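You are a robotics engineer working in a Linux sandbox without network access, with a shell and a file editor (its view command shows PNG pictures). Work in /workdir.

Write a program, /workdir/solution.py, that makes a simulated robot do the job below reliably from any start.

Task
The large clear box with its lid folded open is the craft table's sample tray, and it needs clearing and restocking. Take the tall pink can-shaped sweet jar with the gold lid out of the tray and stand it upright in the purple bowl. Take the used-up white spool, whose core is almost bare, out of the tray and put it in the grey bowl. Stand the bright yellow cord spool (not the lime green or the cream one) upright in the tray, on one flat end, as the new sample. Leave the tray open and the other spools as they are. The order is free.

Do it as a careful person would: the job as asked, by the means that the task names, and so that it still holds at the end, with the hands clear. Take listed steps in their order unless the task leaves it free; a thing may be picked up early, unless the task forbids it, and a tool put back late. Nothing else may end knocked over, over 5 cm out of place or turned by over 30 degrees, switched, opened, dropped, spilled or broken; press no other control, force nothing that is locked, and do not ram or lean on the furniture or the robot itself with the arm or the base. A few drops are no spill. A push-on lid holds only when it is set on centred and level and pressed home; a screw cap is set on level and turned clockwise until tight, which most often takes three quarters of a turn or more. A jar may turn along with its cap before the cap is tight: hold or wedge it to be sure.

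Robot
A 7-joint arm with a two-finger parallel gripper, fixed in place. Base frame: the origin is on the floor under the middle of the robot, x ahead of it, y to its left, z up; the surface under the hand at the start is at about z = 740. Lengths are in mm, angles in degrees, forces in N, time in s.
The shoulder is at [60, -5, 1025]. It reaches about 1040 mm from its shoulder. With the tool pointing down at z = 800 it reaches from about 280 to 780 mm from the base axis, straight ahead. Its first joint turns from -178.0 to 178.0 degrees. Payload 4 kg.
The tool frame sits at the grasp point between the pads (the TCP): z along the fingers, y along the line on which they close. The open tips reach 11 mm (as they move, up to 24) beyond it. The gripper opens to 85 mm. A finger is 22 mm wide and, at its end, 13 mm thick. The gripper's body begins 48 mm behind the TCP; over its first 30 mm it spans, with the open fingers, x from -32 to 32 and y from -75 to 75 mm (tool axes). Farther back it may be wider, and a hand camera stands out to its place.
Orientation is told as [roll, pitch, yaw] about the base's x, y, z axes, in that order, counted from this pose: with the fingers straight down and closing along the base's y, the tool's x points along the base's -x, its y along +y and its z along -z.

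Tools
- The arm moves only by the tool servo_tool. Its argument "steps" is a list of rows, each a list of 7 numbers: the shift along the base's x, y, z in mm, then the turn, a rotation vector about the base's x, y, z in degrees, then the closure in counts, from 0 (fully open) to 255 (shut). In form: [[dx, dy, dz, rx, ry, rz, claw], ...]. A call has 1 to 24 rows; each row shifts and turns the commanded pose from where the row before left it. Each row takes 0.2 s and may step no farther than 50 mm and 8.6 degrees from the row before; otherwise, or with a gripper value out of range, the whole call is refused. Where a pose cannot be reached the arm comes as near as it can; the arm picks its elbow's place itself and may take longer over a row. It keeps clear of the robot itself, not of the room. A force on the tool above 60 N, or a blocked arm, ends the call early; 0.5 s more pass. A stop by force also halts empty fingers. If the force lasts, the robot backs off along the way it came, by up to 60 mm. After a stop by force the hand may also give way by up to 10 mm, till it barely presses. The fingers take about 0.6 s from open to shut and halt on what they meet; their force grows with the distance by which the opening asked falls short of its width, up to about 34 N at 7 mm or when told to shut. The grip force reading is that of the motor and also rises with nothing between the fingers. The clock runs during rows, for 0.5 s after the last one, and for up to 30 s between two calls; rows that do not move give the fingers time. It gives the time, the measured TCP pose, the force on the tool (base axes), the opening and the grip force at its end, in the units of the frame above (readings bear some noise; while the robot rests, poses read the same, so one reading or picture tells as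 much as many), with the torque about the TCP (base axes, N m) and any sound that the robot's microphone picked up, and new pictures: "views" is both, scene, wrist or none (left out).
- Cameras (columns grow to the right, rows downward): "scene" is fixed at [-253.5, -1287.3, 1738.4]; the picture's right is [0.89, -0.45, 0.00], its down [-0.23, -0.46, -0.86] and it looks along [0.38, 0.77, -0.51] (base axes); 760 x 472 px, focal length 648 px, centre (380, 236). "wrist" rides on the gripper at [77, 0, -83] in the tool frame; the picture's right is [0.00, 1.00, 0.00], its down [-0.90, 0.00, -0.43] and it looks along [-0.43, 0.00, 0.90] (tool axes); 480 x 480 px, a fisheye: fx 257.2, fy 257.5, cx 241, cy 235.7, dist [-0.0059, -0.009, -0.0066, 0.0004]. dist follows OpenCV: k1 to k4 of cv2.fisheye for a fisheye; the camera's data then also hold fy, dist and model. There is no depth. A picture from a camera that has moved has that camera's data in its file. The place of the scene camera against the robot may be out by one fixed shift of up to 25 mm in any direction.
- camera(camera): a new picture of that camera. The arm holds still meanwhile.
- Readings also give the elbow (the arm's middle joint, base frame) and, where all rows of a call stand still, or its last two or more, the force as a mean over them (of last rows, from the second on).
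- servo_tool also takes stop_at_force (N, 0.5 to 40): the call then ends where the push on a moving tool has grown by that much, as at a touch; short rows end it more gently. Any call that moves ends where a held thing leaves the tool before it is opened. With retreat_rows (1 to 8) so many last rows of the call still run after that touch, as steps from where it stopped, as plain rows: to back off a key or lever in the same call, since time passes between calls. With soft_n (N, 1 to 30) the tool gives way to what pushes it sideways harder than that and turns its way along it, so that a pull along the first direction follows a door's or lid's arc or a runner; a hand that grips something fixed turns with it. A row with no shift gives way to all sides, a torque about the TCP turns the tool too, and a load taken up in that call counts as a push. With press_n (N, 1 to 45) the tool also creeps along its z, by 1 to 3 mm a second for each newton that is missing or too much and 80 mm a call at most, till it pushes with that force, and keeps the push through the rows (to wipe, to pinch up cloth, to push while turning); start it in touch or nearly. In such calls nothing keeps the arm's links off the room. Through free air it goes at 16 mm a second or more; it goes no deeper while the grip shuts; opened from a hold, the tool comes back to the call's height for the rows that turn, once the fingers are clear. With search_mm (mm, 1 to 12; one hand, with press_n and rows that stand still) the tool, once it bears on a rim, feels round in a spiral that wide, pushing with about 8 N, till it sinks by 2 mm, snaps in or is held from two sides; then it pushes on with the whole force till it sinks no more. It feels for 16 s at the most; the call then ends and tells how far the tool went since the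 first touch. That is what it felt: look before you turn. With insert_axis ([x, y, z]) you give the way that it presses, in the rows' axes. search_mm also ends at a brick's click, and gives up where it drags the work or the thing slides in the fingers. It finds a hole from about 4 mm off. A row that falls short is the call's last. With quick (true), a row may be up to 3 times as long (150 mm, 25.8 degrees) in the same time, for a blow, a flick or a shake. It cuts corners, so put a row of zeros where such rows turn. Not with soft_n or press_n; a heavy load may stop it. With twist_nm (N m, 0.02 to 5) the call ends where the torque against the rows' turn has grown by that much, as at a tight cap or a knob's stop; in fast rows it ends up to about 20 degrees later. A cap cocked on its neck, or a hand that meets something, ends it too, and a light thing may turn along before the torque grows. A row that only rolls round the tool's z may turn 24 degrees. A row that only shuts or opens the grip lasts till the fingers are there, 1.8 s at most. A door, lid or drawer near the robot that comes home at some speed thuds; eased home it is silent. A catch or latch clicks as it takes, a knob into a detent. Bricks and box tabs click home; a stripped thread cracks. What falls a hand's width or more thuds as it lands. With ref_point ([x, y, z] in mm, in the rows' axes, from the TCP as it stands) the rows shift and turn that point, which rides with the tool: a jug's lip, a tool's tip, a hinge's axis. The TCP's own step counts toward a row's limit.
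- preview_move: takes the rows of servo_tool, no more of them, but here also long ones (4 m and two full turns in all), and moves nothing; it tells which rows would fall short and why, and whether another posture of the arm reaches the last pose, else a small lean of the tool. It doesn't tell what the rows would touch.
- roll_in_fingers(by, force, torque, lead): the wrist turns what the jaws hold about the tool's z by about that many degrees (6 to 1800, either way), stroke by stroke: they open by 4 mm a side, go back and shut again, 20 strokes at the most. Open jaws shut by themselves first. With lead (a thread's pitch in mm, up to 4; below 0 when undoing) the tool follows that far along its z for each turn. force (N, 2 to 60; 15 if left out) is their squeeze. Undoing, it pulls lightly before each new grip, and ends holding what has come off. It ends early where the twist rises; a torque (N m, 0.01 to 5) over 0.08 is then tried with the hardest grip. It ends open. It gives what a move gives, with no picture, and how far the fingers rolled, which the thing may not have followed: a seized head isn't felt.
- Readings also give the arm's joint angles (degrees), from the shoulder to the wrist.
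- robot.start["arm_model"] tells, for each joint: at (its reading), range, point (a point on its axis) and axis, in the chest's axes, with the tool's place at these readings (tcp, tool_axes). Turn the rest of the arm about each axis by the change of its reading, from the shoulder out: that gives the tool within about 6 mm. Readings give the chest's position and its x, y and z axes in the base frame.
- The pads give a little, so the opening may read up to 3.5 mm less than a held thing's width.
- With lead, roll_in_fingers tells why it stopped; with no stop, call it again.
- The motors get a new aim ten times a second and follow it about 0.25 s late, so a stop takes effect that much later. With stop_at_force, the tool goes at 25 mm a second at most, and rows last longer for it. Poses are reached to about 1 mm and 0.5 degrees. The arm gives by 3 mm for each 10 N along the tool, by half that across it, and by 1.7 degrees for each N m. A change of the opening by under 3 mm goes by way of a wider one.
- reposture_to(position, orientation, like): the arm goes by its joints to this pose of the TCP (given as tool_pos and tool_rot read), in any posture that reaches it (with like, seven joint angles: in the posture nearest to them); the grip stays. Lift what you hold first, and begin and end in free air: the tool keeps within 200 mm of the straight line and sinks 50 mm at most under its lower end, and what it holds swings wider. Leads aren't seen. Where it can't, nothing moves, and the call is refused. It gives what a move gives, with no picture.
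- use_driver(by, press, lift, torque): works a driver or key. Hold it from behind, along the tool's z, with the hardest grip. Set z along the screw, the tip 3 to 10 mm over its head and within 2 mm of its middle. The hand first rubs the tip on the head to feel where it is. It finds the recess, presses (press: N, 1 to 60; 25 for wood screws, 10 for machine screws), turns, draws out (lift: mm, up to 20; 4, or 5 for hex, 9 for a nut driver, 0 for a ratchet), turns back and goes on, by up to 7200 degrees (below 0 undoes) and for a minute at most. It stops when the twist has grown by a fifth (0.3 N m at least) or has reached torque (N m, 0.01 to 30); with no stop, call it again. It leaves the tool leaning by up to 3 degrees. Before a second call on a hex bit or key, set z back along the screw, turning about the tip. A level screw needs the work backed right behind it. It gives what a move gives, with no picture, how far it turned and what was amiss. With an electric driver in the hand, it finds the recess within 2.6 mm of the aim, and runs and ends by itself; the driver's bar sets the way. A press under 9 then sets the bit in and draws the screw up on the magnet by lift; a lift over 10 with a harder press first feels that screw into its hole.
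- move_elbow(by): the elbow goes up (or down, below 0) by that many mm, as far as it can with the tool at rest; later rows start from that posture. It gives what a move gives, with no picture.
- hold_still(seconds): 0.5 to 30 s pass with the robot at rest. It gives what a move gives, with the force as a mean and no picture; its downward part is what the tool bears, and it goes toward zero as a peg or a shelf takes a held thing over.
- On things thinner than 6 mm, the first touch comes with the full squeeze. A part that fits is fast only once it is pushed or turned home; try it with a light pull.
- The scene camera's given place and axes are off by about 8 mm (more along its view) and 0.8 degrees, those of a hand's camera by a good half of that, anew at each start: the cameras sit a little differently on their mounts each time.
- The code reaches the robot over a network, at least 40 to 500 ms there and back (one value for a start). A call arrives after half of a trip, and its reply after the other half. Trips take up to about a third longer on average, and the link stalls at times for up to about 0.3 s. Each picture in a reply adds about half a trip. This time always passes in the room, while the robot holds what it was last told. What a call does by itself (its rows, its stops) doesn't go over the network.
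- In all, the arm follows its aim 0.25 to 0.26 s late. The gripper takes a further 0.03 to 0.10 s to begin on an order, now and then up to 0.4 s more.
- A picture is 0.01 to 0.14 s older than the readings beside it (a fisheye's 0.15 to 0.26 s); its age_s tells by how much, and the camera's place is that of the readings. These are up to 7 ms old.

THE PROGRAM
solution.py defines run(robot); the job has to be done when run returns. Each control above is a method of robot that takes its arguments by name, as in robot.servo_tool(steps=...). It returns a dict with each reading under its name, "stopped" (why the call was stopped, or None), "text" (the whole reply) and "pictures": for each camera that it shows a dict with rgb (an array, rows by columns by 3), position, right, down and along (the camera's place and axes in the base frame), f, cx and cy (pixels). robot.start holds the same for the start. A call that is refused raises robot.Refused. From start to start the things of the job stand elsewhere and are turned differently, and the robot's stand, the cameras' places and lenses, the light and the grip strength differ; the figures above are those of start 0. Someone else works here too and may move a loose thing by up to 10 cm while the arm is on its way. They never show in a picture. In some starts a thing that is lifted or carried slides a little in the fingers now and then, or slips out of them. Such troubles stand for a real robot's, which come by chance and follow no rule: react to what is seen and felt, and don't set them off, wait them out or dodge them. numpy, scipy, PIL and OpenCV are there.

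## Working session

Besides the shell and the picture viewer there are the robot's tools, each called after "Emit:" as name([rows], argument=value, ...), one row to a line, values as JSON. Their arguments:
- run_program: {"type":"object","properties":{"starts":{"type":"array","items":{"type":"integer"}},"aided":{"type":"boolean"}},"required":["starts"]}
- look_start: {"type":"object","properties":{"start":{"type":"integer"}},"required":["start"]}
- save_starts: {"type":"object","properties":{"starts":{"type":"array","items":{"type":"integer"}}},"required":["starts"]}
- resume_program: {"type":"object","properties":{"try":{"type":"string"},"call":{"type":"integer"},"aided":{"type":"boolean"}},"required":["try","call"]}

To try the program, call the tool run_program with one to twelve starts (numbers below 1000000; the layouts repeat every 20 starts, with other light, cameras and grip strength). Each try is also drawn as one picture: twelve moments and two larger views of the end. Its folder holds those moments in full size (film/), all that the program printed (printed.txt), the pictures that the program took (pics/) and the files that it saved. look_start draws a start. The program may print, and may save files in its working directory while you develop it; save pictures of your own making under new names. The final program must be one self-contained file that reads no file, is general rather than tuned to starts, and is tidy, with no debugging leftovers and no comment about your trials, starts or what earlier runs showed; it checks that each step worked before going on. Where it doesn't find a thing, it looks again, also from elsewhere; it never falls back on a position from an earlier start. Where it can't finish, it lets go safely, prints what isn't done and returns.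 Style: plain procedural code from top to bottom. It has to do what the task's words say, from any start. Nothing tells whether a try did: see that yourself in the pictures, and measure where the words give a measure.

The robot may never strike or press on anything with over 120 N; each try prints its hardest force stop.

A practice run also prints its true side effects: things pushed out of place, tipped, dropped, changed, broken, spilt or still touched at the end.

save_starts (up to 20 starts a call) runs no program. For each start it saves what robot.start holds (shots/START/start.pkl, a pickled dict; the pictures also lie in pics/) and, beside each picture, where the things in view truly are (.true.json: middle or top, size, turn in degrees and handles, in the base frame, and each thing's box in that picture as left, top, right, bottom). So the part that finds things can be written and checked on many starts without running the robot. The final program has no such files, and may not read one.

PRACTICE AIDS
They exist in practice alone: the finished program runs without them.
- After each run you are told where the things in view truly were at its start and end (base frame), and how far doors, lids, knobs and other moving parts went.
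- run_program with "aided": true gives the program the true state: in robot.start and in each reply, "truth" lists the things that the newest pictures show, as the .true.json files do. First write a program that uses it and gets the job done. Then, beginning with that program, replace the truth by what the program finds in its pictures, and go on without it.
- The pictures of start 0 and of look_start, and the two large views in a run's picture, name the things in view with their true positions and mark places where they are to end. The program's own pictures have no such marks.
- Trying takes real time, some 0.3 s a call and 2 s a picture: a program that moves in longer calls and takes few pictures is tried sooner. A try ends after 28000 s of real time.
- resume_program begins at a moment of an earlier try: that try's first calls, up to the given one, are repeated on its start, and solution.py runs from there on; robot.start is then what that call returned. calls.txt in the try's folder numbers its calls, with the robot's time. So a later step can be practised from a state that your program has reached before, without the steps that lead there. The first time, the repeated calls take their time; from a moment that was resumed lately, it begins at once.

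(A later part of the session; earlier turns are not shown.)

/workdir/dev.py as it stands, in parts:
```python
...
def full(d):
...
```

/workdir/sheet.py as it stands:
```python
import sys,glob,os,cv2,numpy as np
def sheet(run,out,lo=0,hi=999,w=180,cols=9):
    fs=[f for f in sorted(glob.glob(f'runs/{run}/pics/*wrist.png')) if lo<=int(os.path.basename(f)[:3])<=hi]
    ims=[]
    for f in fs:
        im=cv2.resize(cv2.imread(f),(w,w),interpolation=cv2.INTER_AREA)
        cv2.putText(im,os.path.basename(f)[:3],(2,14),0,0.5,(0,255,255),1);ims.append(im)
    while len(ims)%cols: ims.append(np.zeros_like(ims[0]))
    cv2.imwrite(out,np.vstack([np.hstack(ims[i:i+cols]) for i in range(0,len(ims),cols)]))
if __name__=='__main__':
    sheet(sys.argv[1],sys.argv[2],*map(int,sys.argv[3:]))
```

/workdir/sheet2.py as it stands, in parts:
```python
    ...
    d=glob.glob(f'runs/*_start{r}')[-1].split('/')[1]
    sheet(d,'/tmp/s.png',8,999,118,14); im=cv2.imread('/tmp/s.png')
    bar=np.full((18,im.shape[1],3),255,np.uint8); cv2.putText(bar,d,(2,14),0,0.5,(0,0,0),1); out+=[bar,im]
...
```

Emit:
run_program(starts=[8002,8024,8046,8068,8090,8111,8133,8155,8177,8199])

```text
start 8002: the program ran to its end; ended at 298 s after 72 calls; force stops 0; side effects: none; picture: runs/037_start8002/film.png
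truly, at the start (base frame, mm): sealed fruit drop jar middle [320.0, 93.0, 807.0], turned -90.0 degrees; kit bowl middle [393.0, 454.0, 765.0], turned -16.0 degrees; used-up cord spool middle [320.0, 17.0, 765.0], turned -90.0 degrees; slop bowl middle [271.0, -229.0, 770.0], turned -87.0 degrees; cord spool middle [882.0, 165.0, 808.0], turned -90.0 degrees; card box middle [320.0, 60.0, 758.0], turned -90.0 degrees; first jig outer clip lever middle [641.0, 440.0, 829.0], turned to -2.0 degrees (shut -2.0, open 24.0); letter clip middle [656.0, 430.0, 839.0], turned -34.0 degrees; card box lid middle [432.0, 60.0, 783.0], turned to 170.0 degrees (shut 0.0, open 170.0); braid bracelet instruction sheet middle [673.0, 254.0, 741.0]; simple bracelet instruction sheet middle [670.0, 201.0, 740.0]; complex bracelet instruction sheet middle [670.0, 198.0, 740.0]; second jig outer clip lever middle [595.0, -10.0, 829.0], turned to -2.0 degrees (shut -2.0, open 24.0); letter clip middle [612.0, -5.0, 839.0], turned 15.0 degrees; bracelet jig middle [728.0, 381.0, 784.0], turned -34.0 degrees; orange braided sample middle [533.0, 511.0, 742.0]
truly, at the end (base frame, mm): sealed fruit drop jar middle [393.0, 453.0, 809.0], turned -92.0 degrees; kit bowl middle [393.0, 454.0, 765.0], turned -16.0 degrees; used-up cord spool middle [272.0, -228.0, 767.0], turned -90.0 degrees; slop bowl middle [271.0, -229.0, 770.0], turned -87.0 degrees; cord spool middle [319.0, 56.0, 765.0], turned -163.0 degrees; card box middle [320.0, 60.0, 758.0], turned -90.0 degrees
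truly, parts that move: first jig outer clip lever turns from -2 (shut) to 24 (open) degrees: -2 at the start, -2 to -2 on the way, -2 at the end; card box lid turns from 0 (shut) to 170 (open) degrees: 170 at the start, 170 to 170 on the way, 170 at the end; second jig outer clip lever turns from -2 (shut) to 24 (open) degrees: -2 at the start, -2 to -2 on the way, -2 at the end; second jig sliding post slides from 0 (shut) to 140 (open) mm: 0 at the start, 0 to 0 on the way, 0 at the end; second jig inner clip lever turns from -2 (shut) to 24 (open) degrees: -2 at the start, -2 to -2 on the way, -2 at the end; second jig wing nut turns from 0 (shut) to 180 (open) degrees: 0 at the start, 0 to 0 on the way, 0 at the end; first jig sliding post slides from 0 (shut) to 140 (open) mm: 0 at the start, 0 to 0 on the way, 0 at the end; red pliers arm turns from 0 (shut) to 10 (open) degrees: -0 at the start, -0 to -0 on the way, -0 at the end
Done: the tray is cleared and restocked.

start 8024: the program ran to its end; ended at 268 s after 66 calls; force stops 0; side effects: none; picture: runs/037_start8024/film.png
truly, at the start (base frame, mm): sealed fruit drop jar middle [320.0, 93.0, 807.0], turned -90.0 degrees; kit bowl middle [357.0, 293.0, 765.0], turned 173.0 degrees; used-up cord spool middle [320.0, 17.0, 765.0], turned -90.0 degrees; slop bowl middle [378.0, -194.0, 770.0], turned 45.0 degrees; cord spool middle [882.0, 165.0, 808.0], turned -90.0 degrees; card box middle [320.0, 60.0, 758.0], turned -90.0 degrees; card box lid middle [432.0, 60.0, 783.0], turned to 170.0 degrees (shut 0.0, open 170.0); second jig outer clip lever middle [595.0, -10.0, 829.0], turned to -2.0 degrees (shut -2.0, open 24.0); letter clip middle [612.0, -5.0, 839.0], turned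 15.0 degrees; first jig outer clip lever middle [641.0, 440.0, 829.0], turned to -2.0 degrees (shut -2.0, open 24.0)
truly, at the end (base frame, mm): sealed fruit drop jar middle [357.0, 292.0, 809.0], turned -89.0 degrees; kit bowl middle [357.0, 293.0, 765.0], turned 173.0 degrees; used-up cord spool middle [378.0, -193.0, 767.0], turned -90.0 degrees; slop bowl middle [378.0, -194.0, 770.0], turned 45.0 degrees; cord spool middle [320.0, 56.0, 765.0], turned -147.0 degrees; card box middle [320.0, 60.0, 758.0], turned -90.0 degrees; workshop card middle [600.0, -260.0, 740.0], turned -85.0 degrees; workshop card middle [585.0, -400.0, 740.0], turned -97.0 degrees; card box lid middle [432.0, 60.0, 783.0], turned to 170.0 degrees (shut 0.0, open 170.0); second jig outer clip lever middle [595.0, -10.0, 829.0], turned to -2.0 degrees (shut -2.0, open 24.0); letter clip middle [612.0, -5.0, 839.0], turned 15.0 degrees
truly, parts that move: card box lid turns from 0 (shut) to 170 (open) degrees: 170 at the start, 170 to 170 on the way, 170 at the end; second jig outer clip lever turns from -2 (shut) to 24 (open) degrees: -2 at the start, -2 to -2 on the way, -2 at the end; first jig outer clip lever turns from -2 (shut) to 24 (open) degrees: -2 at the start, -2 to -2 on the way, -2 at the end; second jig sliding post slides from 0 (shut) to 140 (open) mm: 0 at the start, 0 to 0 on the way, 0 at the end; second jig inner clip lever turns from -2 (shut) to 24 (open) degrees: -2 at the start, -2 to -2 on the way, -2 at the end; second jig wing nut turns from 0 (shut) to 180 (open) degrees: 0 at the start, 0 to 0 on the way, 0 at the end; first jig sliding post slides from 0 (shut) to 140 (open) mm: 0 at the start, 0 to 0 on the way, 0 at the end; red pliers arm turns from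 0 (shut) to 10 (open) degrees: -0 at the start, -0 to -0 on the way, -0 at the end
Done: the tray is cleared and restocked.

start 8046: the program ran to its end; ended at 314 s after 80 calls; force stops 0; side effects: none; picture: runs/037_start8046/film.png
truly, at the start (base frame, mm): sealed fruit drop jar middle [320.0, 43.0, 807.0], turned -90.0 degrees; kit bowl middle [271.0, 233.0, 765.0], turned 102.0 degrees; used-up cord spool middle [320.0, -33.0, 765.0], turned -90.0 degrees; slop bowl middle [299.0, -223.0, 770.0], turned -16.0 degrees; cord spool middle [882.0, 115.0, 808.0], turned -90.0 degrees; card box middle [320.0, 10.0, 758.0], turned -90.0 degrees; card box lid middle [431.0, 10.0, 783.0], turned to 170.0 degrees (shut 0.0, open 170.0); first jig outer clip lever middle [641.0, 390.0, 829.0], turned to -2.0 degrees (shut -2.0, open 24.0); letter clip middle [656.0, 380.0, 839.0], turned -34.0 degrees; second jig outer clip lever middle [595.0, -60.0, 829.0], turned to -2.0 degrees (shut -2.0, open 24.0); letter clip middle [612.0, -55.0, 839.0], turned 15.0 degrees; braid bracelet instruction sheet middle [673.0, 204.0, 741.0]; simple bracelet instruction sheet middle [670.0, 151.0, 740.0]; complex bracelet instruction sheet middle [670.0, 148.0, 740.0]; orange braided sample middle [533.0, 461.0, 742.0]; bracelet jig middle [728.0, 331.0, 784.0], turned -34.0 degrees
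truly, at the end (base frame, mm): sealed fruit drop jar middle [270.0, 232.0, 809.0], turned -90.0 degrees; kit bowl middle [271.0, 233.0, 765.0], turned 102.0 degrees; used-up cord spool middle [298.0, -222.0, 767.0], turned -90.0 degrees; slop bowl middle [299.0, -223.0, 770.0], turned -16.0 degrees; cord spool middle [323.0, 10.0, 765.0], turned -16.0 degrees; card box middle [320.0, 10.0, 758.0], turned -90.0 degrees; card box lid middle [432.0, 10.0, 783.0], turned to 170.0 degrees (shut 0.0, open 170.0); workshop card middle [600.0, -310.0, 740.0], turned -85.0 degrees; second jig outer clip lever middle [595.0, -60.0, 829.0], turned to -2.0 degrees (shut -2.0, open 24.0)
truly, parts that move: card box lid turns from 0 (shut) to 170 (open) degrees: 170 at the start, 170 to 170 on the way, 170 at the end; first jig outer clip lever turns from -2 (shut) to 24 (open) degrees: -2 at the start, -2 to -2 on the way, -2 at the end; second jig outer clip lever turns from -2 (shut) to 24 (open) degrees: -2 at the start, -2 to -2 on the way, -2 at the end; second jig sliding post slides from 0 (shut) to 140 (open) mm: 0 at the start, 0 to 0 on the way, 0 at the end; second jig inner clip lever turns from -2 (shut) to 24 (open) degrees: -2 at the start, -2 to -2 on the way, -2 at the end; second jig wing nut turns from 0 (shut) to 180 (open) degrees: 0 at the start, 0 to 0 on the way, 0 at the end; first jig sliding post slides from 0 (shut) to 140 (open) mm: 0 at the start, 0 to 0 on the way, 0 at the end; first jig inner clip lever turns from -2 (shut) to 24 (open) degrees: -2 at the start, -2 to -2 on the way, -2 at the end
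Done: the tray is cleared and restocked.

start 8068: the program ran to its end; ended at 310 s after 71 calls; force stops 0; side effects: none; picture: runs/037_start8068/film.png
truly, at the start (base frame, mm): sealed fruit drop jar middle [320.0, 93.0, 807.0], turned -90.0 degrees; kit bowl middle [324.0, 434.0, 765.0], turned 22.0 degrees; used-up cord spool middle [320.0, 17.0, 765.0], turned -90.0 degrees; slop bowl middle [439.0, -234.0, 770.0], turned -35.0 degrees; cord spool middle [882.0, 165.0, 808.0], turned -90.0 degrees; card box middle [320.0, 60.0, 758.0], turned -90.0 degrees; card box lid middle [432.0, 60.0, 783.0], turned to 170.0 degrees (shut 0.0, open 170.0); second jig outer clip lever middle [595.0, -10.0, 829.0], turned to -2.0 degrees (shut -2.0, open 24.0); letter clip middle [612.0, -5.0, 839.0], turned 15.0 degrees; complex bracelet instruction sheet middle [670.0, 198.0, 740.0]; simple bracelet instruction sheet middle [670.0, 201.0, 740.0]; bracelet jig middle [696.0, 18.0, 784.0], turned 15.0 degrees; braid bracelet instruction sheet middle [673.0, 254.0, 741.0]; first jig outer clip lever middle [641.0, 440.0, 829.0], turned to -2.0 degrees (shut -2.0, open 24.0); letter clip middle [656.0, 430.0, 839.0], turned -34.0 degrees; second jig sliding post middle [727.0, 27.0, 784.0], slid to 0.0 (shut 0.0, open 140.0)
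truly, at the end (base frame, mm): sealed fruit drop jar middle [323.0, 432.0, 809.0], turned -90.0 degrees; kit bowl middle [324.0, 434.0, 765.0], turned 22.0 degrees; used-up cord spool middle [439.0, -233.0, 767.0], turned -90.0 degrees; slop bowl middle [439.0, -234.0, 770.0], turned -35.0 degrees; cord spool middle [320.0, 56.0, 765.0], turned -147.0 degrees; card box middle [320.0, 60.0, 758.0], turned -90.0 degrees; workshop card middle [600.0, -260.0, 740.0], turned -85.0 degrees; workshop card middle [585.0, -400.0, 740.0], turned -97.0 degrees; spare clip lever middle [591.0, -528.0, 752.0], turned to -35.0 degrees (shut -35.0, open 24.0); second jig outer clip lever middle [595.0, -10.0, 829.0], turned to -2.0 degrees (shut -2.0, open 24.0); letter clip middle [597.0, -539.0, 762.0], turned -65.0 degrees; letter clip middle [612.0, -5.0, 839.0], turned 15.0 degrees; pencil middle [690.0, -410.0, 744.0], turned -82.0 degrees; card box lid middle [432.0, 60.0, 783.0], turned to 170.0 degrees (shut 0.0, open 170.0); rubber stamp middle [730.0, -270.0, 775.0], turned -84.0 degrees; dial middle [560.0, -620.0, 788.0], turned to 0.0 degrees (shut 0.0, open 355.0)
truly, parts that move: card box lid turns from 0 (shut) to 170 (open) degrees: 170 at the start, 170 to 170 on the way, 170 at the end; second jig outer clip lever turns from -2 (shut) to 24 (open) degrees: -2 at the start, -2 to -2 on the way, -2 at the end; first jig outer clip lever turns from -2 (shut) to 24 (open) degrees: -2 at the start, -2 to -2 on the way, -2 at the end; second jig sliding post slides from 0 (shut) to 140 (open) mm: 0 at the start, 0 to 0 on the way, 0 at the end; second jig inner clip lever turns from -2 (shut) to 24 (open) degrees: -2 at the start, -2 to -2 on the way, -2 at the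 end; second jig wing nut turns from 0 (shut) to 180 (open) degrees: 0 at the start, 0 to 0 on the way, 0 at the end; first jig sliding post slides from 0 (shut) to 140 (open) mm: 0 at the start, 0 to 0 on the way, 0 at the end; red pliers arm turns from 0 (shut) to 10 (open) degrees: -0 at the start, -0 to -0 on the way, -0 at the end
Done: the tray is cleared and restocked.

start 8090: the program ran to its end; ended at 295 s after 66 calls; force stops 0; side effects: none; picture: runs/037_start8090/film.png
truly, at the start (base frame, mm): sealed fruit drop jar middle [320.0, 143.0, 807.0], turned -90.0 degrees; kit bowl middle [387.0, 332.0, 765.0], turned 177.0 degrees; used-up cord spool middle [320.0, 67.0, 765.0], turned -90.0 degrees; slop bowl middle [441.0, -161.0, 770.0], turned 45.0 degrees; cord spool middle [882.0, 215.0, 808.0], turned -90.0 degrees; card box middle [320.0, 110.0, 758.0], turned -90.0 degrees; second jig outer clip lever middle [595.0, 40.0, 829.0], turned to -2.0 degrees (shut -2.0, open 24.0); card box lid middle [432.0, 110.0, 783.0], turned to 170.0 degrees (shut 0.0, open 170.0); letter clip middle [612.0, 45.0, 839.0], turned 15.0 degrees; bracelet jig middle [697.0, 68.0, 784.0], turned 15.0 degrees; second jig sliding post middle [727.0, 77.0, 784.0], slid to 0.0 (shut 0.0, open 140.0); second jig inner clip lever middle [781.0, 91.0, 829.0], turned to -2.0 degrees (shut -2.0, open 24.0); second jig wing nut middle [755.0, 84.0, 787.0], turned to 0.0 degrees (shut 0.0, open 180.0); letter clip middle [798.0, 95.0, 839.0], turned 15.0 degrees; complex bracelet instruction sheet middle [670.0, 248.0, 740.0]; simple bracelet instruction sheet middle [670.0, 251.0, 740.0]
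truly, at the end (base frame, mm): sealed fruit drop jar middle [385.0, 331.0, 809.0], turned -90.0 degrees; kit bowl middle [387.0, 332.0, 765.0], turned 177.0 degrees; used-up cord spool middle [443.0, -161.0, 767.0], turned -90.0 degrees; slop bowl middle [441.0, -161.0, 770.0], turned 45.0 degrees; cord spool middle [320.0, 110.0, 765.0], turned -133.0 degrees; card box middle [320.0, 110.0, 758.0], turned -90.0 degrees; workshop card middle [600.0, -210.0, 740.0], turned -85.0 degrees; workshop card middle [585.0, -350.0, 740.0], turned -97.0 degrees; second jig outer clip lever middle [595.0, 40.0, 829.0], turned to -2.0 degrees (shut -2.0, open 24.0); spare clip lever middle [591.0, -478.0, 752.0], turned to -35.0 degrees (shut -35.0, open 24.0); letter clip middle [597.0, -489.0, 762.0], turned -65.0 degrees; letter clip middle [612.0, 45.0, 839.0], turned 15.0 degrees; pencil middle [690.0, -360.0, 744.0], turned -82.0 degrees; rubber stamp middle [730.0, -220.0, 775.0], turned -84.0 degrees; card box lid middle [432.0, 110.0, 783.0], turned to 170.0 degrees (shut 0.0, open 170.0); dial middle [560.0, -570.0, 788.0], turned to 0.0 degrees (shut 0.0, open 355.0)
truly, parts that move: second jig outer clip lever turns from -2 (shut) to 24 (open) degrees: -2 at the start, -2 to -2 on the way, -2 at the end; card box lid turns from 0 (shut) to 170 (open) degrees: 170 at the start, 170 to 170 on the way, 170 at the end; second jig sliding post slides from 0 (shut) to 140 (open) mm: 0 at the start, 0 to 0 on the way, 0 at the end; second jig inner clip lever turns from -2 (shut) to 24 (open) degrees: -2 at the start, -2 to -2 on the way, -2 at the end; second jig wing nut turns from 0 (shut) to 180 (open) degrees: 0 at the start, 0 to 0 on the way, 0 at the end; spare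 clip lever turns from -35 (shut) to 24 (open) degrees: -35 at the start, -35 to -35 on the way, -35 at the end; first jig outer clip lever turns from -2 (shut) to 24 (open) degrees: -2 at the start, -2 to -2 on the way, -2 at the end; first jig inner clip lever turns from -2 (shut) to 24 (open) degrees: -2 at the start, -2 to -2 on the way, -2 at the end
Done: the tray is cleared and restocked.

start 8111: the program ran to its end; ended at 314 s after 79 calls; force stops 0; side effects: none; picture: runs/037_start8111/film.png
truly, at the start (base frame, mm): sealed fruit drop jar middle [320.0, 93.0, 807.0], turned -90.0 degrees; kit bowl middle [298.0, 319.0, 765.0], turned 111.0 degrees; used-up cord spool middle [320.0, 17.0, 765.0], turned -90.0 degrees; slop bowl middle [437.0, -402.0, 770.0], turned 133.0 degrees; cord spool middle [882.0, 165.0, 808.0], turned -90.0 degrees; card box middle [320.0, 60.0, 758.0], turned -90.0 degrees; card box lid middle [431.0, 60.0, 783.0], turned to 170.0 degrees (shut 0.0, open 170.0); first jig outer clip lever middle [641.0, 440.0, 829.0], turned to -2.0 degrees (shut -2.0, open 24.0); orange braided sample middle [533.0, 511.0, 742.0]; letter clip middle [655.0, 430.0, 839.0], turned -34.0 degrees
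truly, at the end (base frame, mm): sealed fruit drop jar middle [297.0, 319.0, 809.0], turned -90.0 degrees; kit bowl middle [298.0, 319.0, 765.0], turned 111.0 degrees; used-up cord spool middle [438.0, -402.0, 767.0], turned -102.0 degrees; slop bowl middle [437.0, -402.0, 770.0], turned 133.0 degrees; cord spool middle [321.0, 60.0, 765.0], turned -146.0 degrees; card box middle [320.0, 60.0, 758.0], turned -90.0 degrees; workshop card middle [585.0, -400.0, 740.0], turned -97.0 degrees; spare clip lever middle [591.0, -527.0, 752.0], turned to -35.0 degrees (shut -35.0, open 24.0); dial middle [560.0, -620.0, 788.0], turned to 0.0 degrees (shut 0.0, open 355.0); letter clip middle [597.0, -539.0, 762.0], turned -65.0 degrees; session timer middle [560.0, -620.0, 757.0], turned -90.0 degrees; workshop card middle [600.0, -260.0, 740.0], turned -85.0 degrees; pencil middle [690.0, -410.0, 744.0], turned -82.0 degrees
truly, parts that move: card box lid turns from 0 (shut) to 170 (open) degrees: 170 at the start, 170 to 170 on the way, 170 at the end; first jig outer clip lever turns from -2 (shut) to 24 (open) degrees: -2 at the start, -2 to -2 on the way, -2 at the end; second jig outer clip lever turns from -2 (shut) to 24 (open) degrees: -2 at the start, -2 to -2 on the way, -2 at the end; second jig sliding post slides from 0 (shut) to 140 (open) mm: 0 at the start, 0 to 0 on the way, 0 at the end; second jig inner clip lever turns from -2 (shut) to 24 (open) degrees: -2 at the start, -2 to -2 on the way, -2 at the end; second jig wing nut turns from 0 (shut) to 180 (open) degrees: 0 at the start, 0 to 0 on the way, 0 at the end; first jig sliding post slides from 0 (shut) to 140 (open) mm: 0 at the start, 0 to 0 on the way, 0 at the end; red pliers arm turns from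 0 (shut) to 10 (open) degrees: -0 at the start, -0 to -0 on the way, -0 at the end
Done: the tray is cleared and restocked.

start 8133: the program ran to its end; ended at 294 s after 70 calls; force stops 0; side effects: none; picture: runs/037_start8133/film.png
truly, at the start (base frame, mm): sealed fruit drop jar middle [320.0, 43.0, 807.0], turned -90.0 degrees; kit bowl middle [264.0, 248.0, 765.0], turned -12.0 degrees; used-up cord spool middle [320.0, -33.0, 765.0], turned -90.0 degrees; slop bowl middle [431.0, -415.0, 770.0], turned -12.0 degrees; cord spool middle [882.0, 115.0, 808.0], turned -90.0 degrees; card box middle [320.0, 10.0, 758.0], turned -90.0 degrees; second jig outer clip lever middle [595.0, -60.0, 829.0], turned to -2.0 degrees (shut -2.0, open 24.0); letter clip middle [612.0, -55.0, 839.0], turned 15.0 degrees; card box lid middle [431.0, 10.0, 783.0], turned to 170.0 degrees (shut 0.0, open 170.0); bracelet jig middle [696.0, -32.0, 784.0], turned 15.0 degrees; second jig sliding post middle [727.0, -23.0, 784.0], slid to 0.0 (shut 0.0, open 140.0); second jig inner clip lever middle [781.0, -9.0, 829.0], turned to -2.0 degrees (shut -2.0, open 24.0); second jig wing nut middle [755.0, -16.0, 787.0], turned to 0.0 degrees (shut 0.0, open 180.0); letter clip middle [798.0, -5.0, 839.0], turned 15.0 degrees; workshop card middle [600.0, -310.0, 740.0], turned -85.0 degrees; complex bracelet instruction sheet middle [670.0, 148.0, 740.0]
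truly, at the end (base frame, mm): sealed fruit drop jar middle [263.0, 247.0, 809.0], turned -90.0 degrees; kit bowl middle [264.0, 248.0, 765.0], turned -12.0 degrees; used-up cord spool middle [431.0, -414.0, 767.0], turned -90.0 degrees; slop bowl middle [431.0, -415.0, 770.0], turned -12.0 degrees; cord spool middle [319.0, 10.0, 765.0], turned 123.0 degrees; card box middle [320.0, 10.0, 758.0], turned -90.0 degrees; workshop card middle [585.0, -450.0, 740.0], turned -97.0 degrees; workshop card middle [600.0, -310.0, 740.0], turned -85.0 degrees; spare clip lever middle [591.0, -578.0, 752.0], turned to -35.0 degrees (shut -35.0, open 24.0); letter clip middle [597.0, -589.0, 762.0], turned -65.0 degrees; dial middle [560.0, -670.0, 788.0], turned to 0.0 degrees (shut 0.0, open 355.0); session timer middle [560.0, -670.0, 757.0], turned -90.0 degrees; pencil middle [690.0, -460.0, 744.0], turned -82.0 degrees
truly, parts that move: second jig outer clip lever turns from -2 (shut) to 24 (open) degrees: -2 at the start, -2 to -2 on the way, -2 at the end; card box lid turns from 0 (shut) to 170 (open) degrees: 170 at the start, 170 to 170 on the way, 170 at the end; second jig sliding post slides from 0 (shut) to 140 (open) mm: 0 at the start, 0 to 0 on the way, 0 at the end; second jig inner clip lever turns from -2 (shut) to 24 (open) degrees: -2 at the start, -2 to -2 on the way, -2 at the end; second jig wing nut turns from 0 (shut) to 180 (open) degrees: 0 at the start, 0 to 0 on the way, 0 at the end; first jig outer clip lever turns from -2 (shut) to 24 (open) degrees: -2 at the start, -2 to -2 on the way, -2 at the end; first jig sliding post slides from 0 (shut) to 140 (open) mm: 0 at the start, 0 to 0 on the way, 0 at the end; first jig inner clip lever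 turns from -2 (shut) to 24 (open) degrees: -2 at the start, -2 to -2 on the way, -2 at the end
Done: the tray is cleared and restocked.

start 8155: the program ran to its end; ended at 285 s after 68 calls; force stops 0; side effects: none; picture: runs/037_start8155/film.png
truly, at the start (base frame, mm): sealed fruit drop jar middle [320.0, 93.0, 807.0], turned -90.0 degrees; kit bowl middle [397.0, 266.0, 765.0], turned -107.0 degrees; used-up cord spool middle [320.0, 17.0, 765.0], turned -90.0 degrees; slop bowl middle [323.0, -275.0, 770.0], turned 96.0 degrees; cord spool middle [882.0, 165.0, 808.0], turned -90.0 degrees; card box middle [320.0, 60.0, 758.0], turned -90.0 degrees; second jig outer clip lever middle [595.0, -10.0, 829.0], turned to -2.0 degrees (shut -2.0, open 24.0); letter clip middle [612.0, -5.0, 839.0], turned 15.0 degrees; card box lid middle [432.0, 60.0, 783.0], turned to 170.0 degrees (shut 0.0, open 170.0); bracelet jig middle [696.0, 18.0, 784.0], turned 15.0 degrees; second jig sliding post middle [727.0, 27.0, 784.0], slid to 0.0 (shut 0.0, open 140.0); second jig inner clip lever middle [781.0, 41.0, 829.0], turned to -2.0 degrees (shut -2.0, open 24.0); letter clip middle [798.0, 45.0, 839.0], turned 15.0 degrees; complex bracelet instruction sheet middle [670.0, 198.0, 740.0]; simple bracelet instruction sheet middle [670.0, 201.0, 740.0]; braid bracelet instruction sheet middle [673.0, 254.0, 741.0]
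truly, at the end (base frame, mm): sealed fruit drop jar middle [398.0, 264.0, 809.0], turned -90.0 degrees; kit bowl middle [397.0, 266.0, 765.0], turned -107.0 degrees; used-up cord spool middle [322.0, -273.0, 767.0], turned -90.0 degrees; slop bowl middle [323.0, -275.0, 770.0], turned 96.0 degrees; cord spool middle [322.0, 57.0, 765.0], turned -149.0 degrees; card box middle [320.0, 60.0, 758.0], turned -90.0 degrees; workshop card middle [585.0, -400.0, 740.0], turned -97.0 degrees; workshop card middle [600.0, -260.0, 740.0], turned -85.0 degrees
truly, parts that move: second jig outer clip lever turns from -2 (shut) to 24 (open) degrees: -2 at the start, -2 to -2 on the way, -2 at the end; card box lid turns from 0 (shut) to 170 (open) degrees: 170 at the start, 170 to 170 on the way, 170 at the end; second jig sliding post slides from 0 (shut) to 140 (open) mm: 0 at the start, 0 to 0 on the way, 0 at the end; second jig inner clip lever turns from -2 (shut) to 24 (open) degrees: -2 at the start, -2 to -2 on the way, -2 at the end; second jig wing nut turns from 0 (shut) to 180 (open) degrees: 0 at the start, 0 to 0 on the way, 0 at the end; first jig outer clip lever turns from -2 (shut) to 24 (open) degrees: -2 at the start, -2 to -2 on the way, -2 at the end; first jig sliding post slides from 0 (shut) to 140 (open) mm: 0 at the start, 0 to 0 on the way, 0 at the end; red pliers arm turns from 0 (shut) to 10 (open) degrees: -0 at the start, -0 to -0 on the way, -0 at the end
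Done: the tray is cleared and restocked.

start 8177: the program ran to its end; ended at 336 s after 86 calls; force stops 0; side effects: none; picture: runs/037_start8177/film.png
truly, at the start (base frame, mm): sealed fruit drop jar middle [320.0, 93.0, 807.0], turned -90.0 degrees; kit bowl middle [267.0, 228.0, 765.0], turned -98.0 degrees; used-up cord spool middle [320.0, 17.0, 765.0], turned -90.0 degrees; slop bowl middle [264.0, -162.0, 770.0], turned -163.0 degrees; cord spool middle [882.0, 165.0, 808.0], turned -90.0 degrees; card box middle [320.0, 60.0, 758.0], turned -90.0 degrees; second jig outer clip lever middle [595.0, -10.0, 829.0], turned to -2.0 degrees (shut -2.0, open 24.0); letter clip middle [612.0, -5.0, 839.0], turned 15.0 degrees; card box lid middle [432.0, 60.0, 783.0], turned to 170.0 degrees (shut 0.0, open 170.0); workshop card middle [600.0, -260.0, 740.0], turned -85.0 degrees; workshop card middle [585.0, -400.0, 740.0], turned -97.0 degrees
truly, at the end (base frame, mm): sealed fruit drop jar middle [261.0, 238.0, 809.0], turned -91.0 degrees; kit bowl middle [262.0, 242.0, 765.0], turned -95.0 degrees; used-up cord spool middle [265.0, -162.0, 767.0], turned -83.0 degrees; slop bowl middle [264.0, -162.0, 770.0], turned -163.0 degrees; cord spool middle [321.0, 60.0, 765.0], turned -153.0 degrees; card box middle [320.0, 60.0, 758.0], turned -90.0 degrees; card box lid middle [432.0, 60.0, 783.0], turned to 170.0 degrees (shut 0.0, open 170.0)
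truly, parts that move: second jig outer clip lever turns from -2 (shut) to 24 (open) degrees: -2 at the start, -2 to -2 on the way, -2 at the end; card box lid turns from 0 (shut) to 170 (open) degrees: 170 at the start, 170 to 170 on the way, 170 at the end; second jig sliding post slides from 0 (shut) to 140 (open) mm: 0 at the start, 0 to 0 on the way, 0 at the end; second jig inner clip lever turns from -2 (shut) to 24 (open) degrees: -2 at the start, -2 to -2 on the way, -2 at the end; second jig wing nut turns from 0 (shut) to 180 (open) degrees: 0 at the start, 0 to 0 on the way, 0 at the end; first jig outer clip lever turns from -2 (shut) to 24 (open) degrees: -2 at the start, -2 to -2 on the way, -2 at the end; first jig sliding post slides from 0 (shut) to 140 (open) mm: 0 at the start, 0 to 0 on the way, 0 at the end; clasp box lid turns from 0 (shut) to 170 (open) degrees: -0 at the start, -0 to -0 on the way, -0 at the end
Done: the tray is cleared and restocked.

start 8199: the program ran to its end; ended at 320 s after 83 calls; force stops 0; side effects: none; picture: runs/037_start8199/film.png
truly, at the start (base frame, mm): sealed fruit drop jar middle [320.0, 43.0, 807.0], turned -90.0 degrees; kit bowl middle [393.0, 301.0, 765.0], turned 151.0 degrees; used-up cord spool middle [320.0, -33.0, 765.0], turned -90.0 degrees; slop bowl middle [272.0, -416.0, 770.0], turned 15.0 degrees; cord spool middle [882.0, 115.0, 808.0], turned -90.0 degrees; card box middle [320.0, 10.0, 758.0], turned -90.0 degrees; second jig outer clip lever middle [595.0, -60.0, 829.0], turned to -2.0 degrees (shut -2.0, open 24.0); letter clip middle [612.0, -55.0, 839.0], turned 15.0 degrees; card box lid middle [431.0, 10.0, 783.0], turned to 170.0 degrees (shut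 0.0, open 170.0); workshop card middle [600.0, -310.0, 740.0], turned -85.0 degrees
truly, at the end (base frame, mm): sealed fruit drop jar middle [394.0, 300.0, 809.0], turned -92.0 degrees; kit bowl middle [393.0, 301.0, 765.0], turned 151.0 degrees; used-up cord spool middle [270.0, -417.0, 767.0], turned -97.0 degrees; slop bowl middle [272.0, -416.0, 770.0], turned 15.0 degrees; cord spool middle [319.0, 43.0, 765.0], turned -167.0 degrees; card box middle [320.0, 10.0, 758.0], turned -90.0 degrees
truly, parts that move: second jig outer clip lever turns from -2 (shut) to 24 (open) degrees: -2 at the start, -2 to -2 on the way, -2 at the end; card box lid turns from 0 (shut) to 170 (open) degrees: 170 at the start, 170 to 170 on the way, 170 at the end; second jig sliding post slides from 0 (shut) to 140 (open) mm: 0 at the start, 0 to 0 on the way, 0 at the end; second jig inner clip lever turns from -2 (shut) to 24 (open) degrees: -2 at the start, -2 to -2 on the way, -2 at the end; second jig wing nut turns from 0 (shut) to 180 (open) degrees: 0 at the start, 0 to 0 on the way, 0 at the end; first jig outer clip lever turns from -2 (shut) to 24 (open) degrees: -2 at the start, -2 to -2 on the way, -2 at the end; first jig sliding post slides from 0 (shut) to 140 (open) mm: 0 at the start, 0 to 0 on the way, 0 at the end; first jig inner clip lever turns from -2 (shut) to 24 (open) degrees: -2 at the start, -2 to -2 on the way, -2 at the end
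Done: the tray is cleared and restocked.
```

```bash
cd /workdir && cp solution.py keep_final_037.py && python3 - <<'P'
import cv2,numpy as np
from sheet import sheet
for name,starts,w,cols in (('v/s1.png',(8046,8111,8177,8199),100,16),('v/s2.png',(8002,8024,8068,8090,8133,8155),84,19)):
    out=[]
    for s in starts:
        d=f'037_start{s}'
        sheet(d,'/tmp/s.png',8,999,w,cols); im=cv2.imread('/tmp/s.png')
        bar=np.full((16,im.shape[1],3),255,np.uint8); cv2.putText(bar,d,(2,13),0,0.45,(0,0,0),1); out+=[bar,im]
    cv2.imwrite(name,np.vstack(out))
P
cmp solution.py runs/037_start8002/solution.py && echo same; grep -c "truth\|pickle\|open(" solution.py
```

```text
same
0
```

View /workdir/v/s1.png

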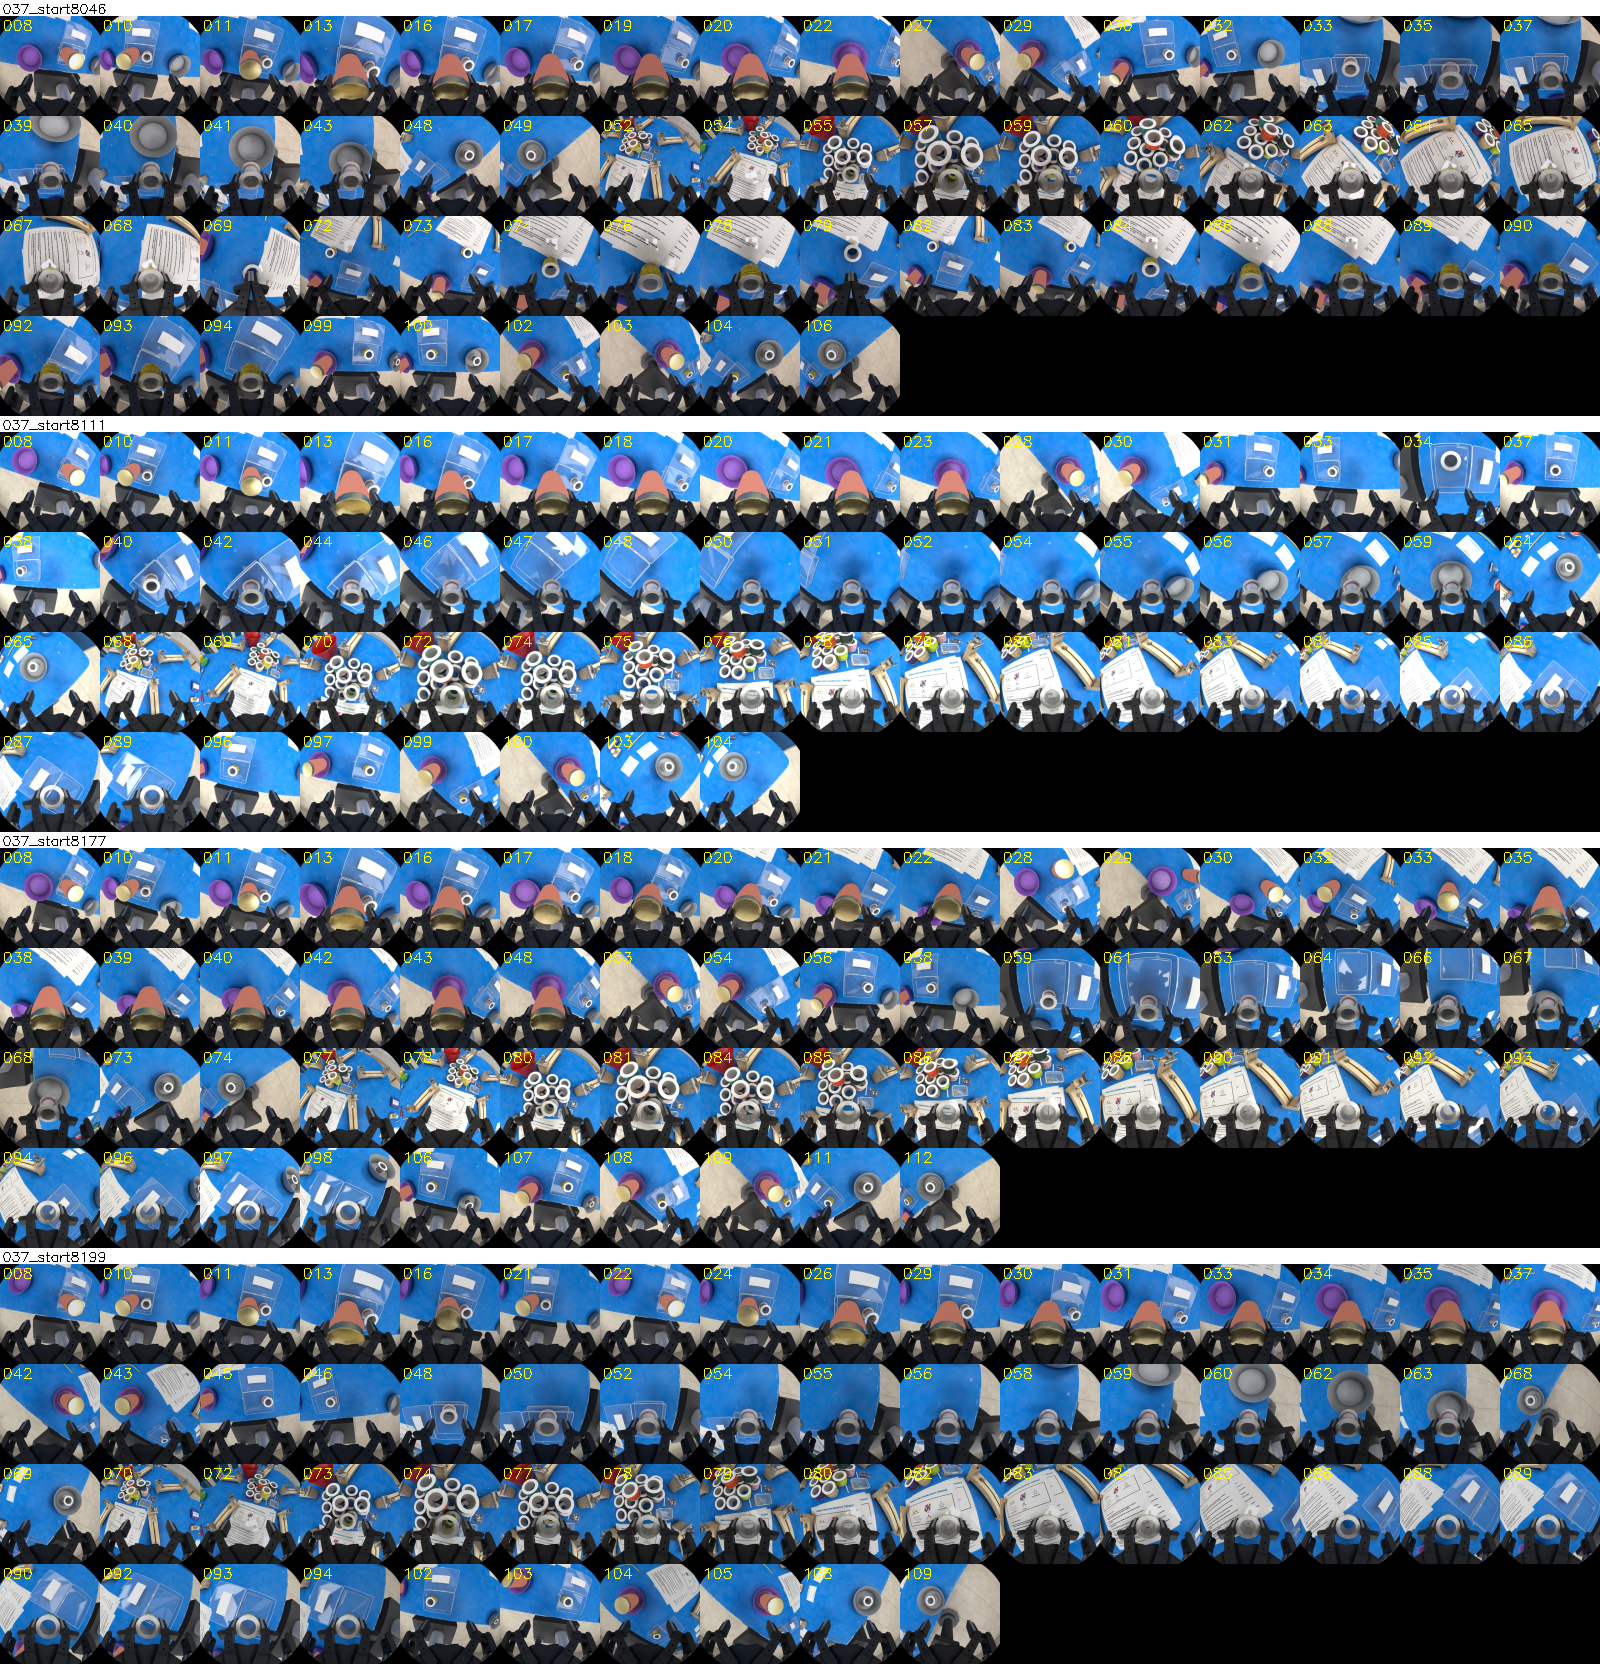

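View /workdir/v/s2.png

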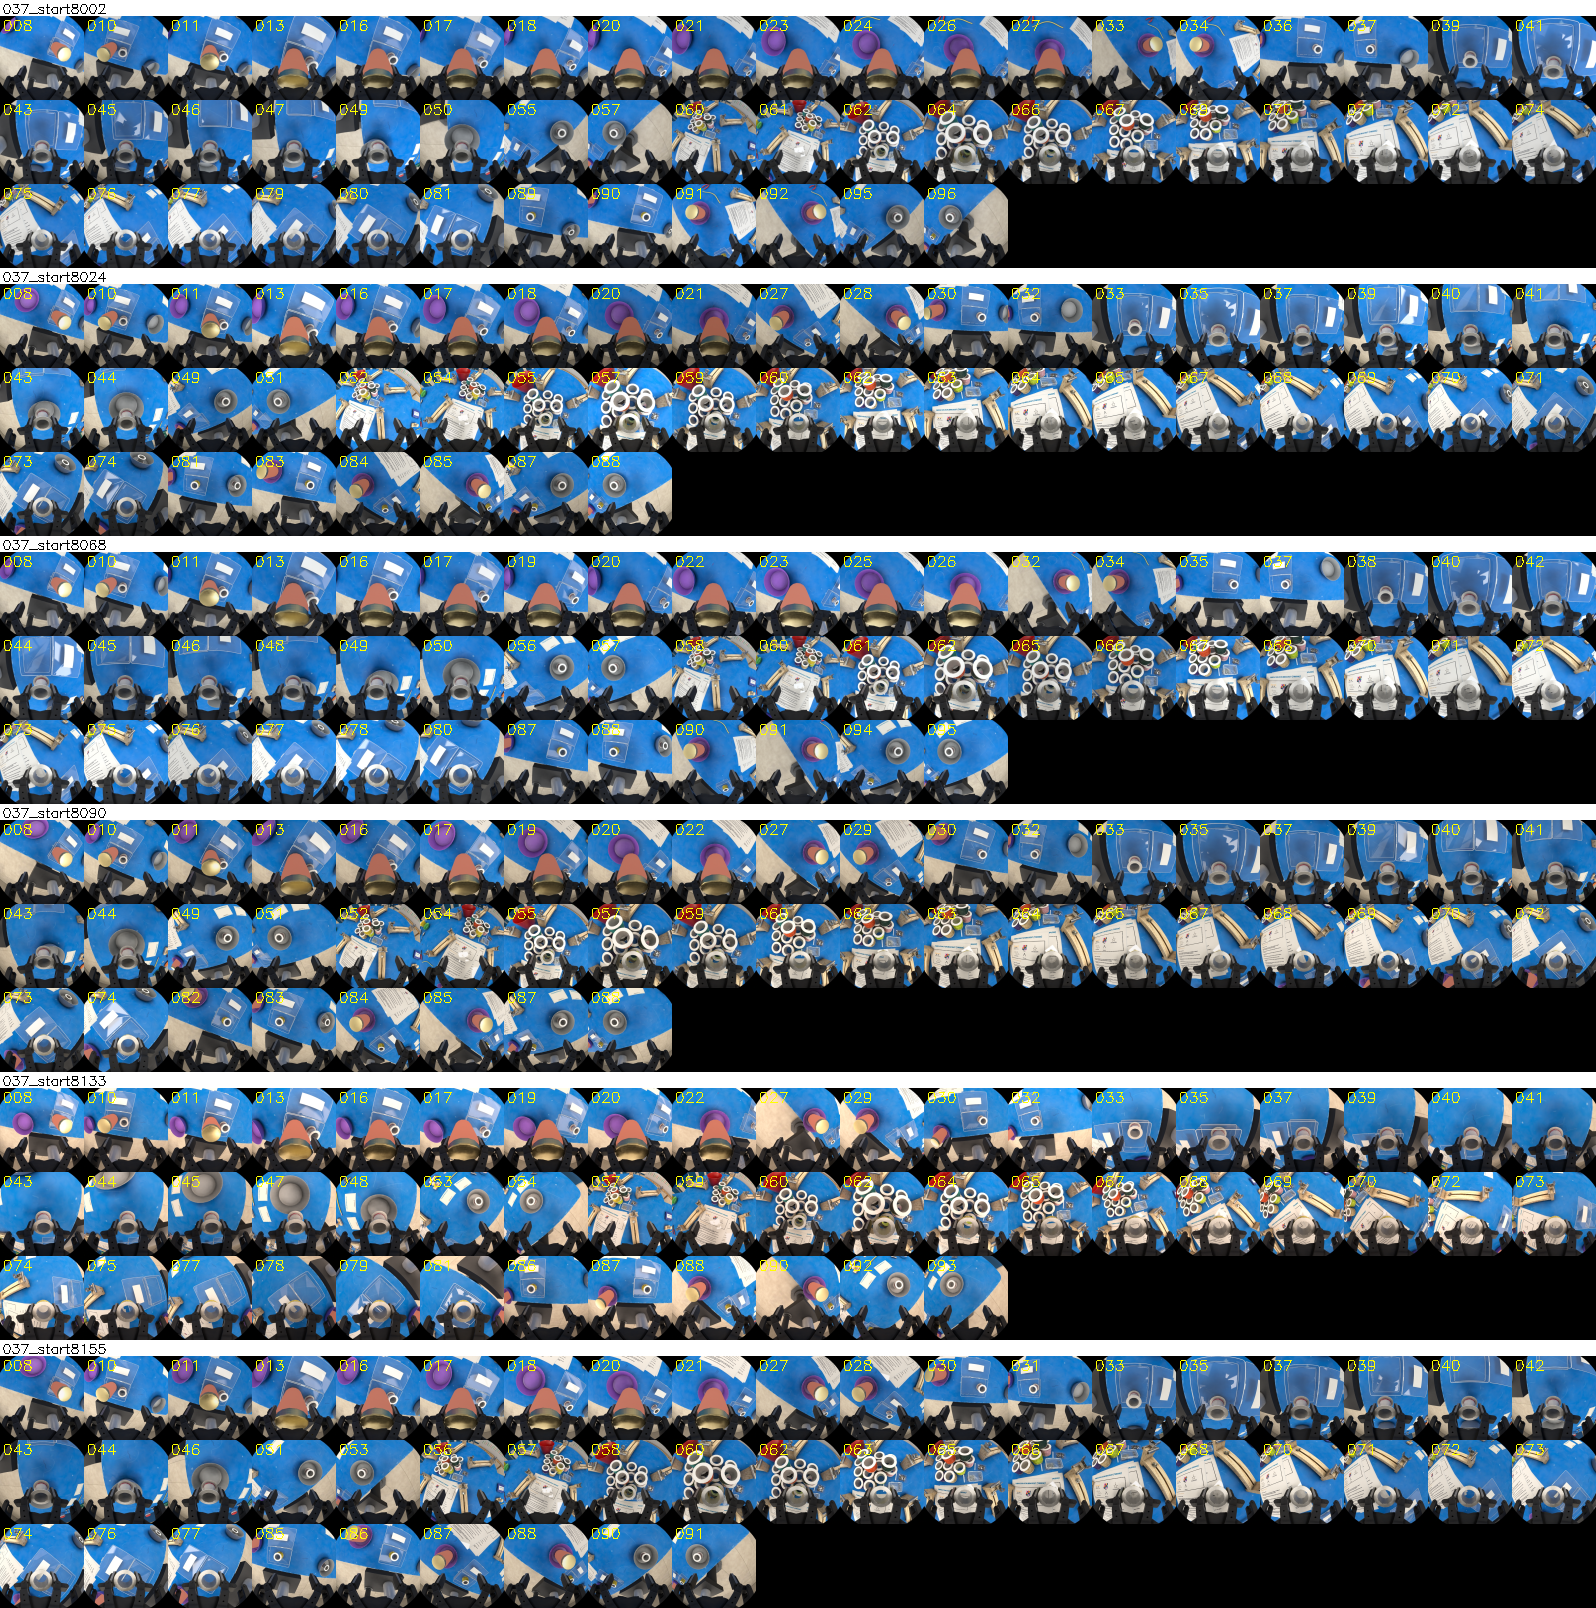

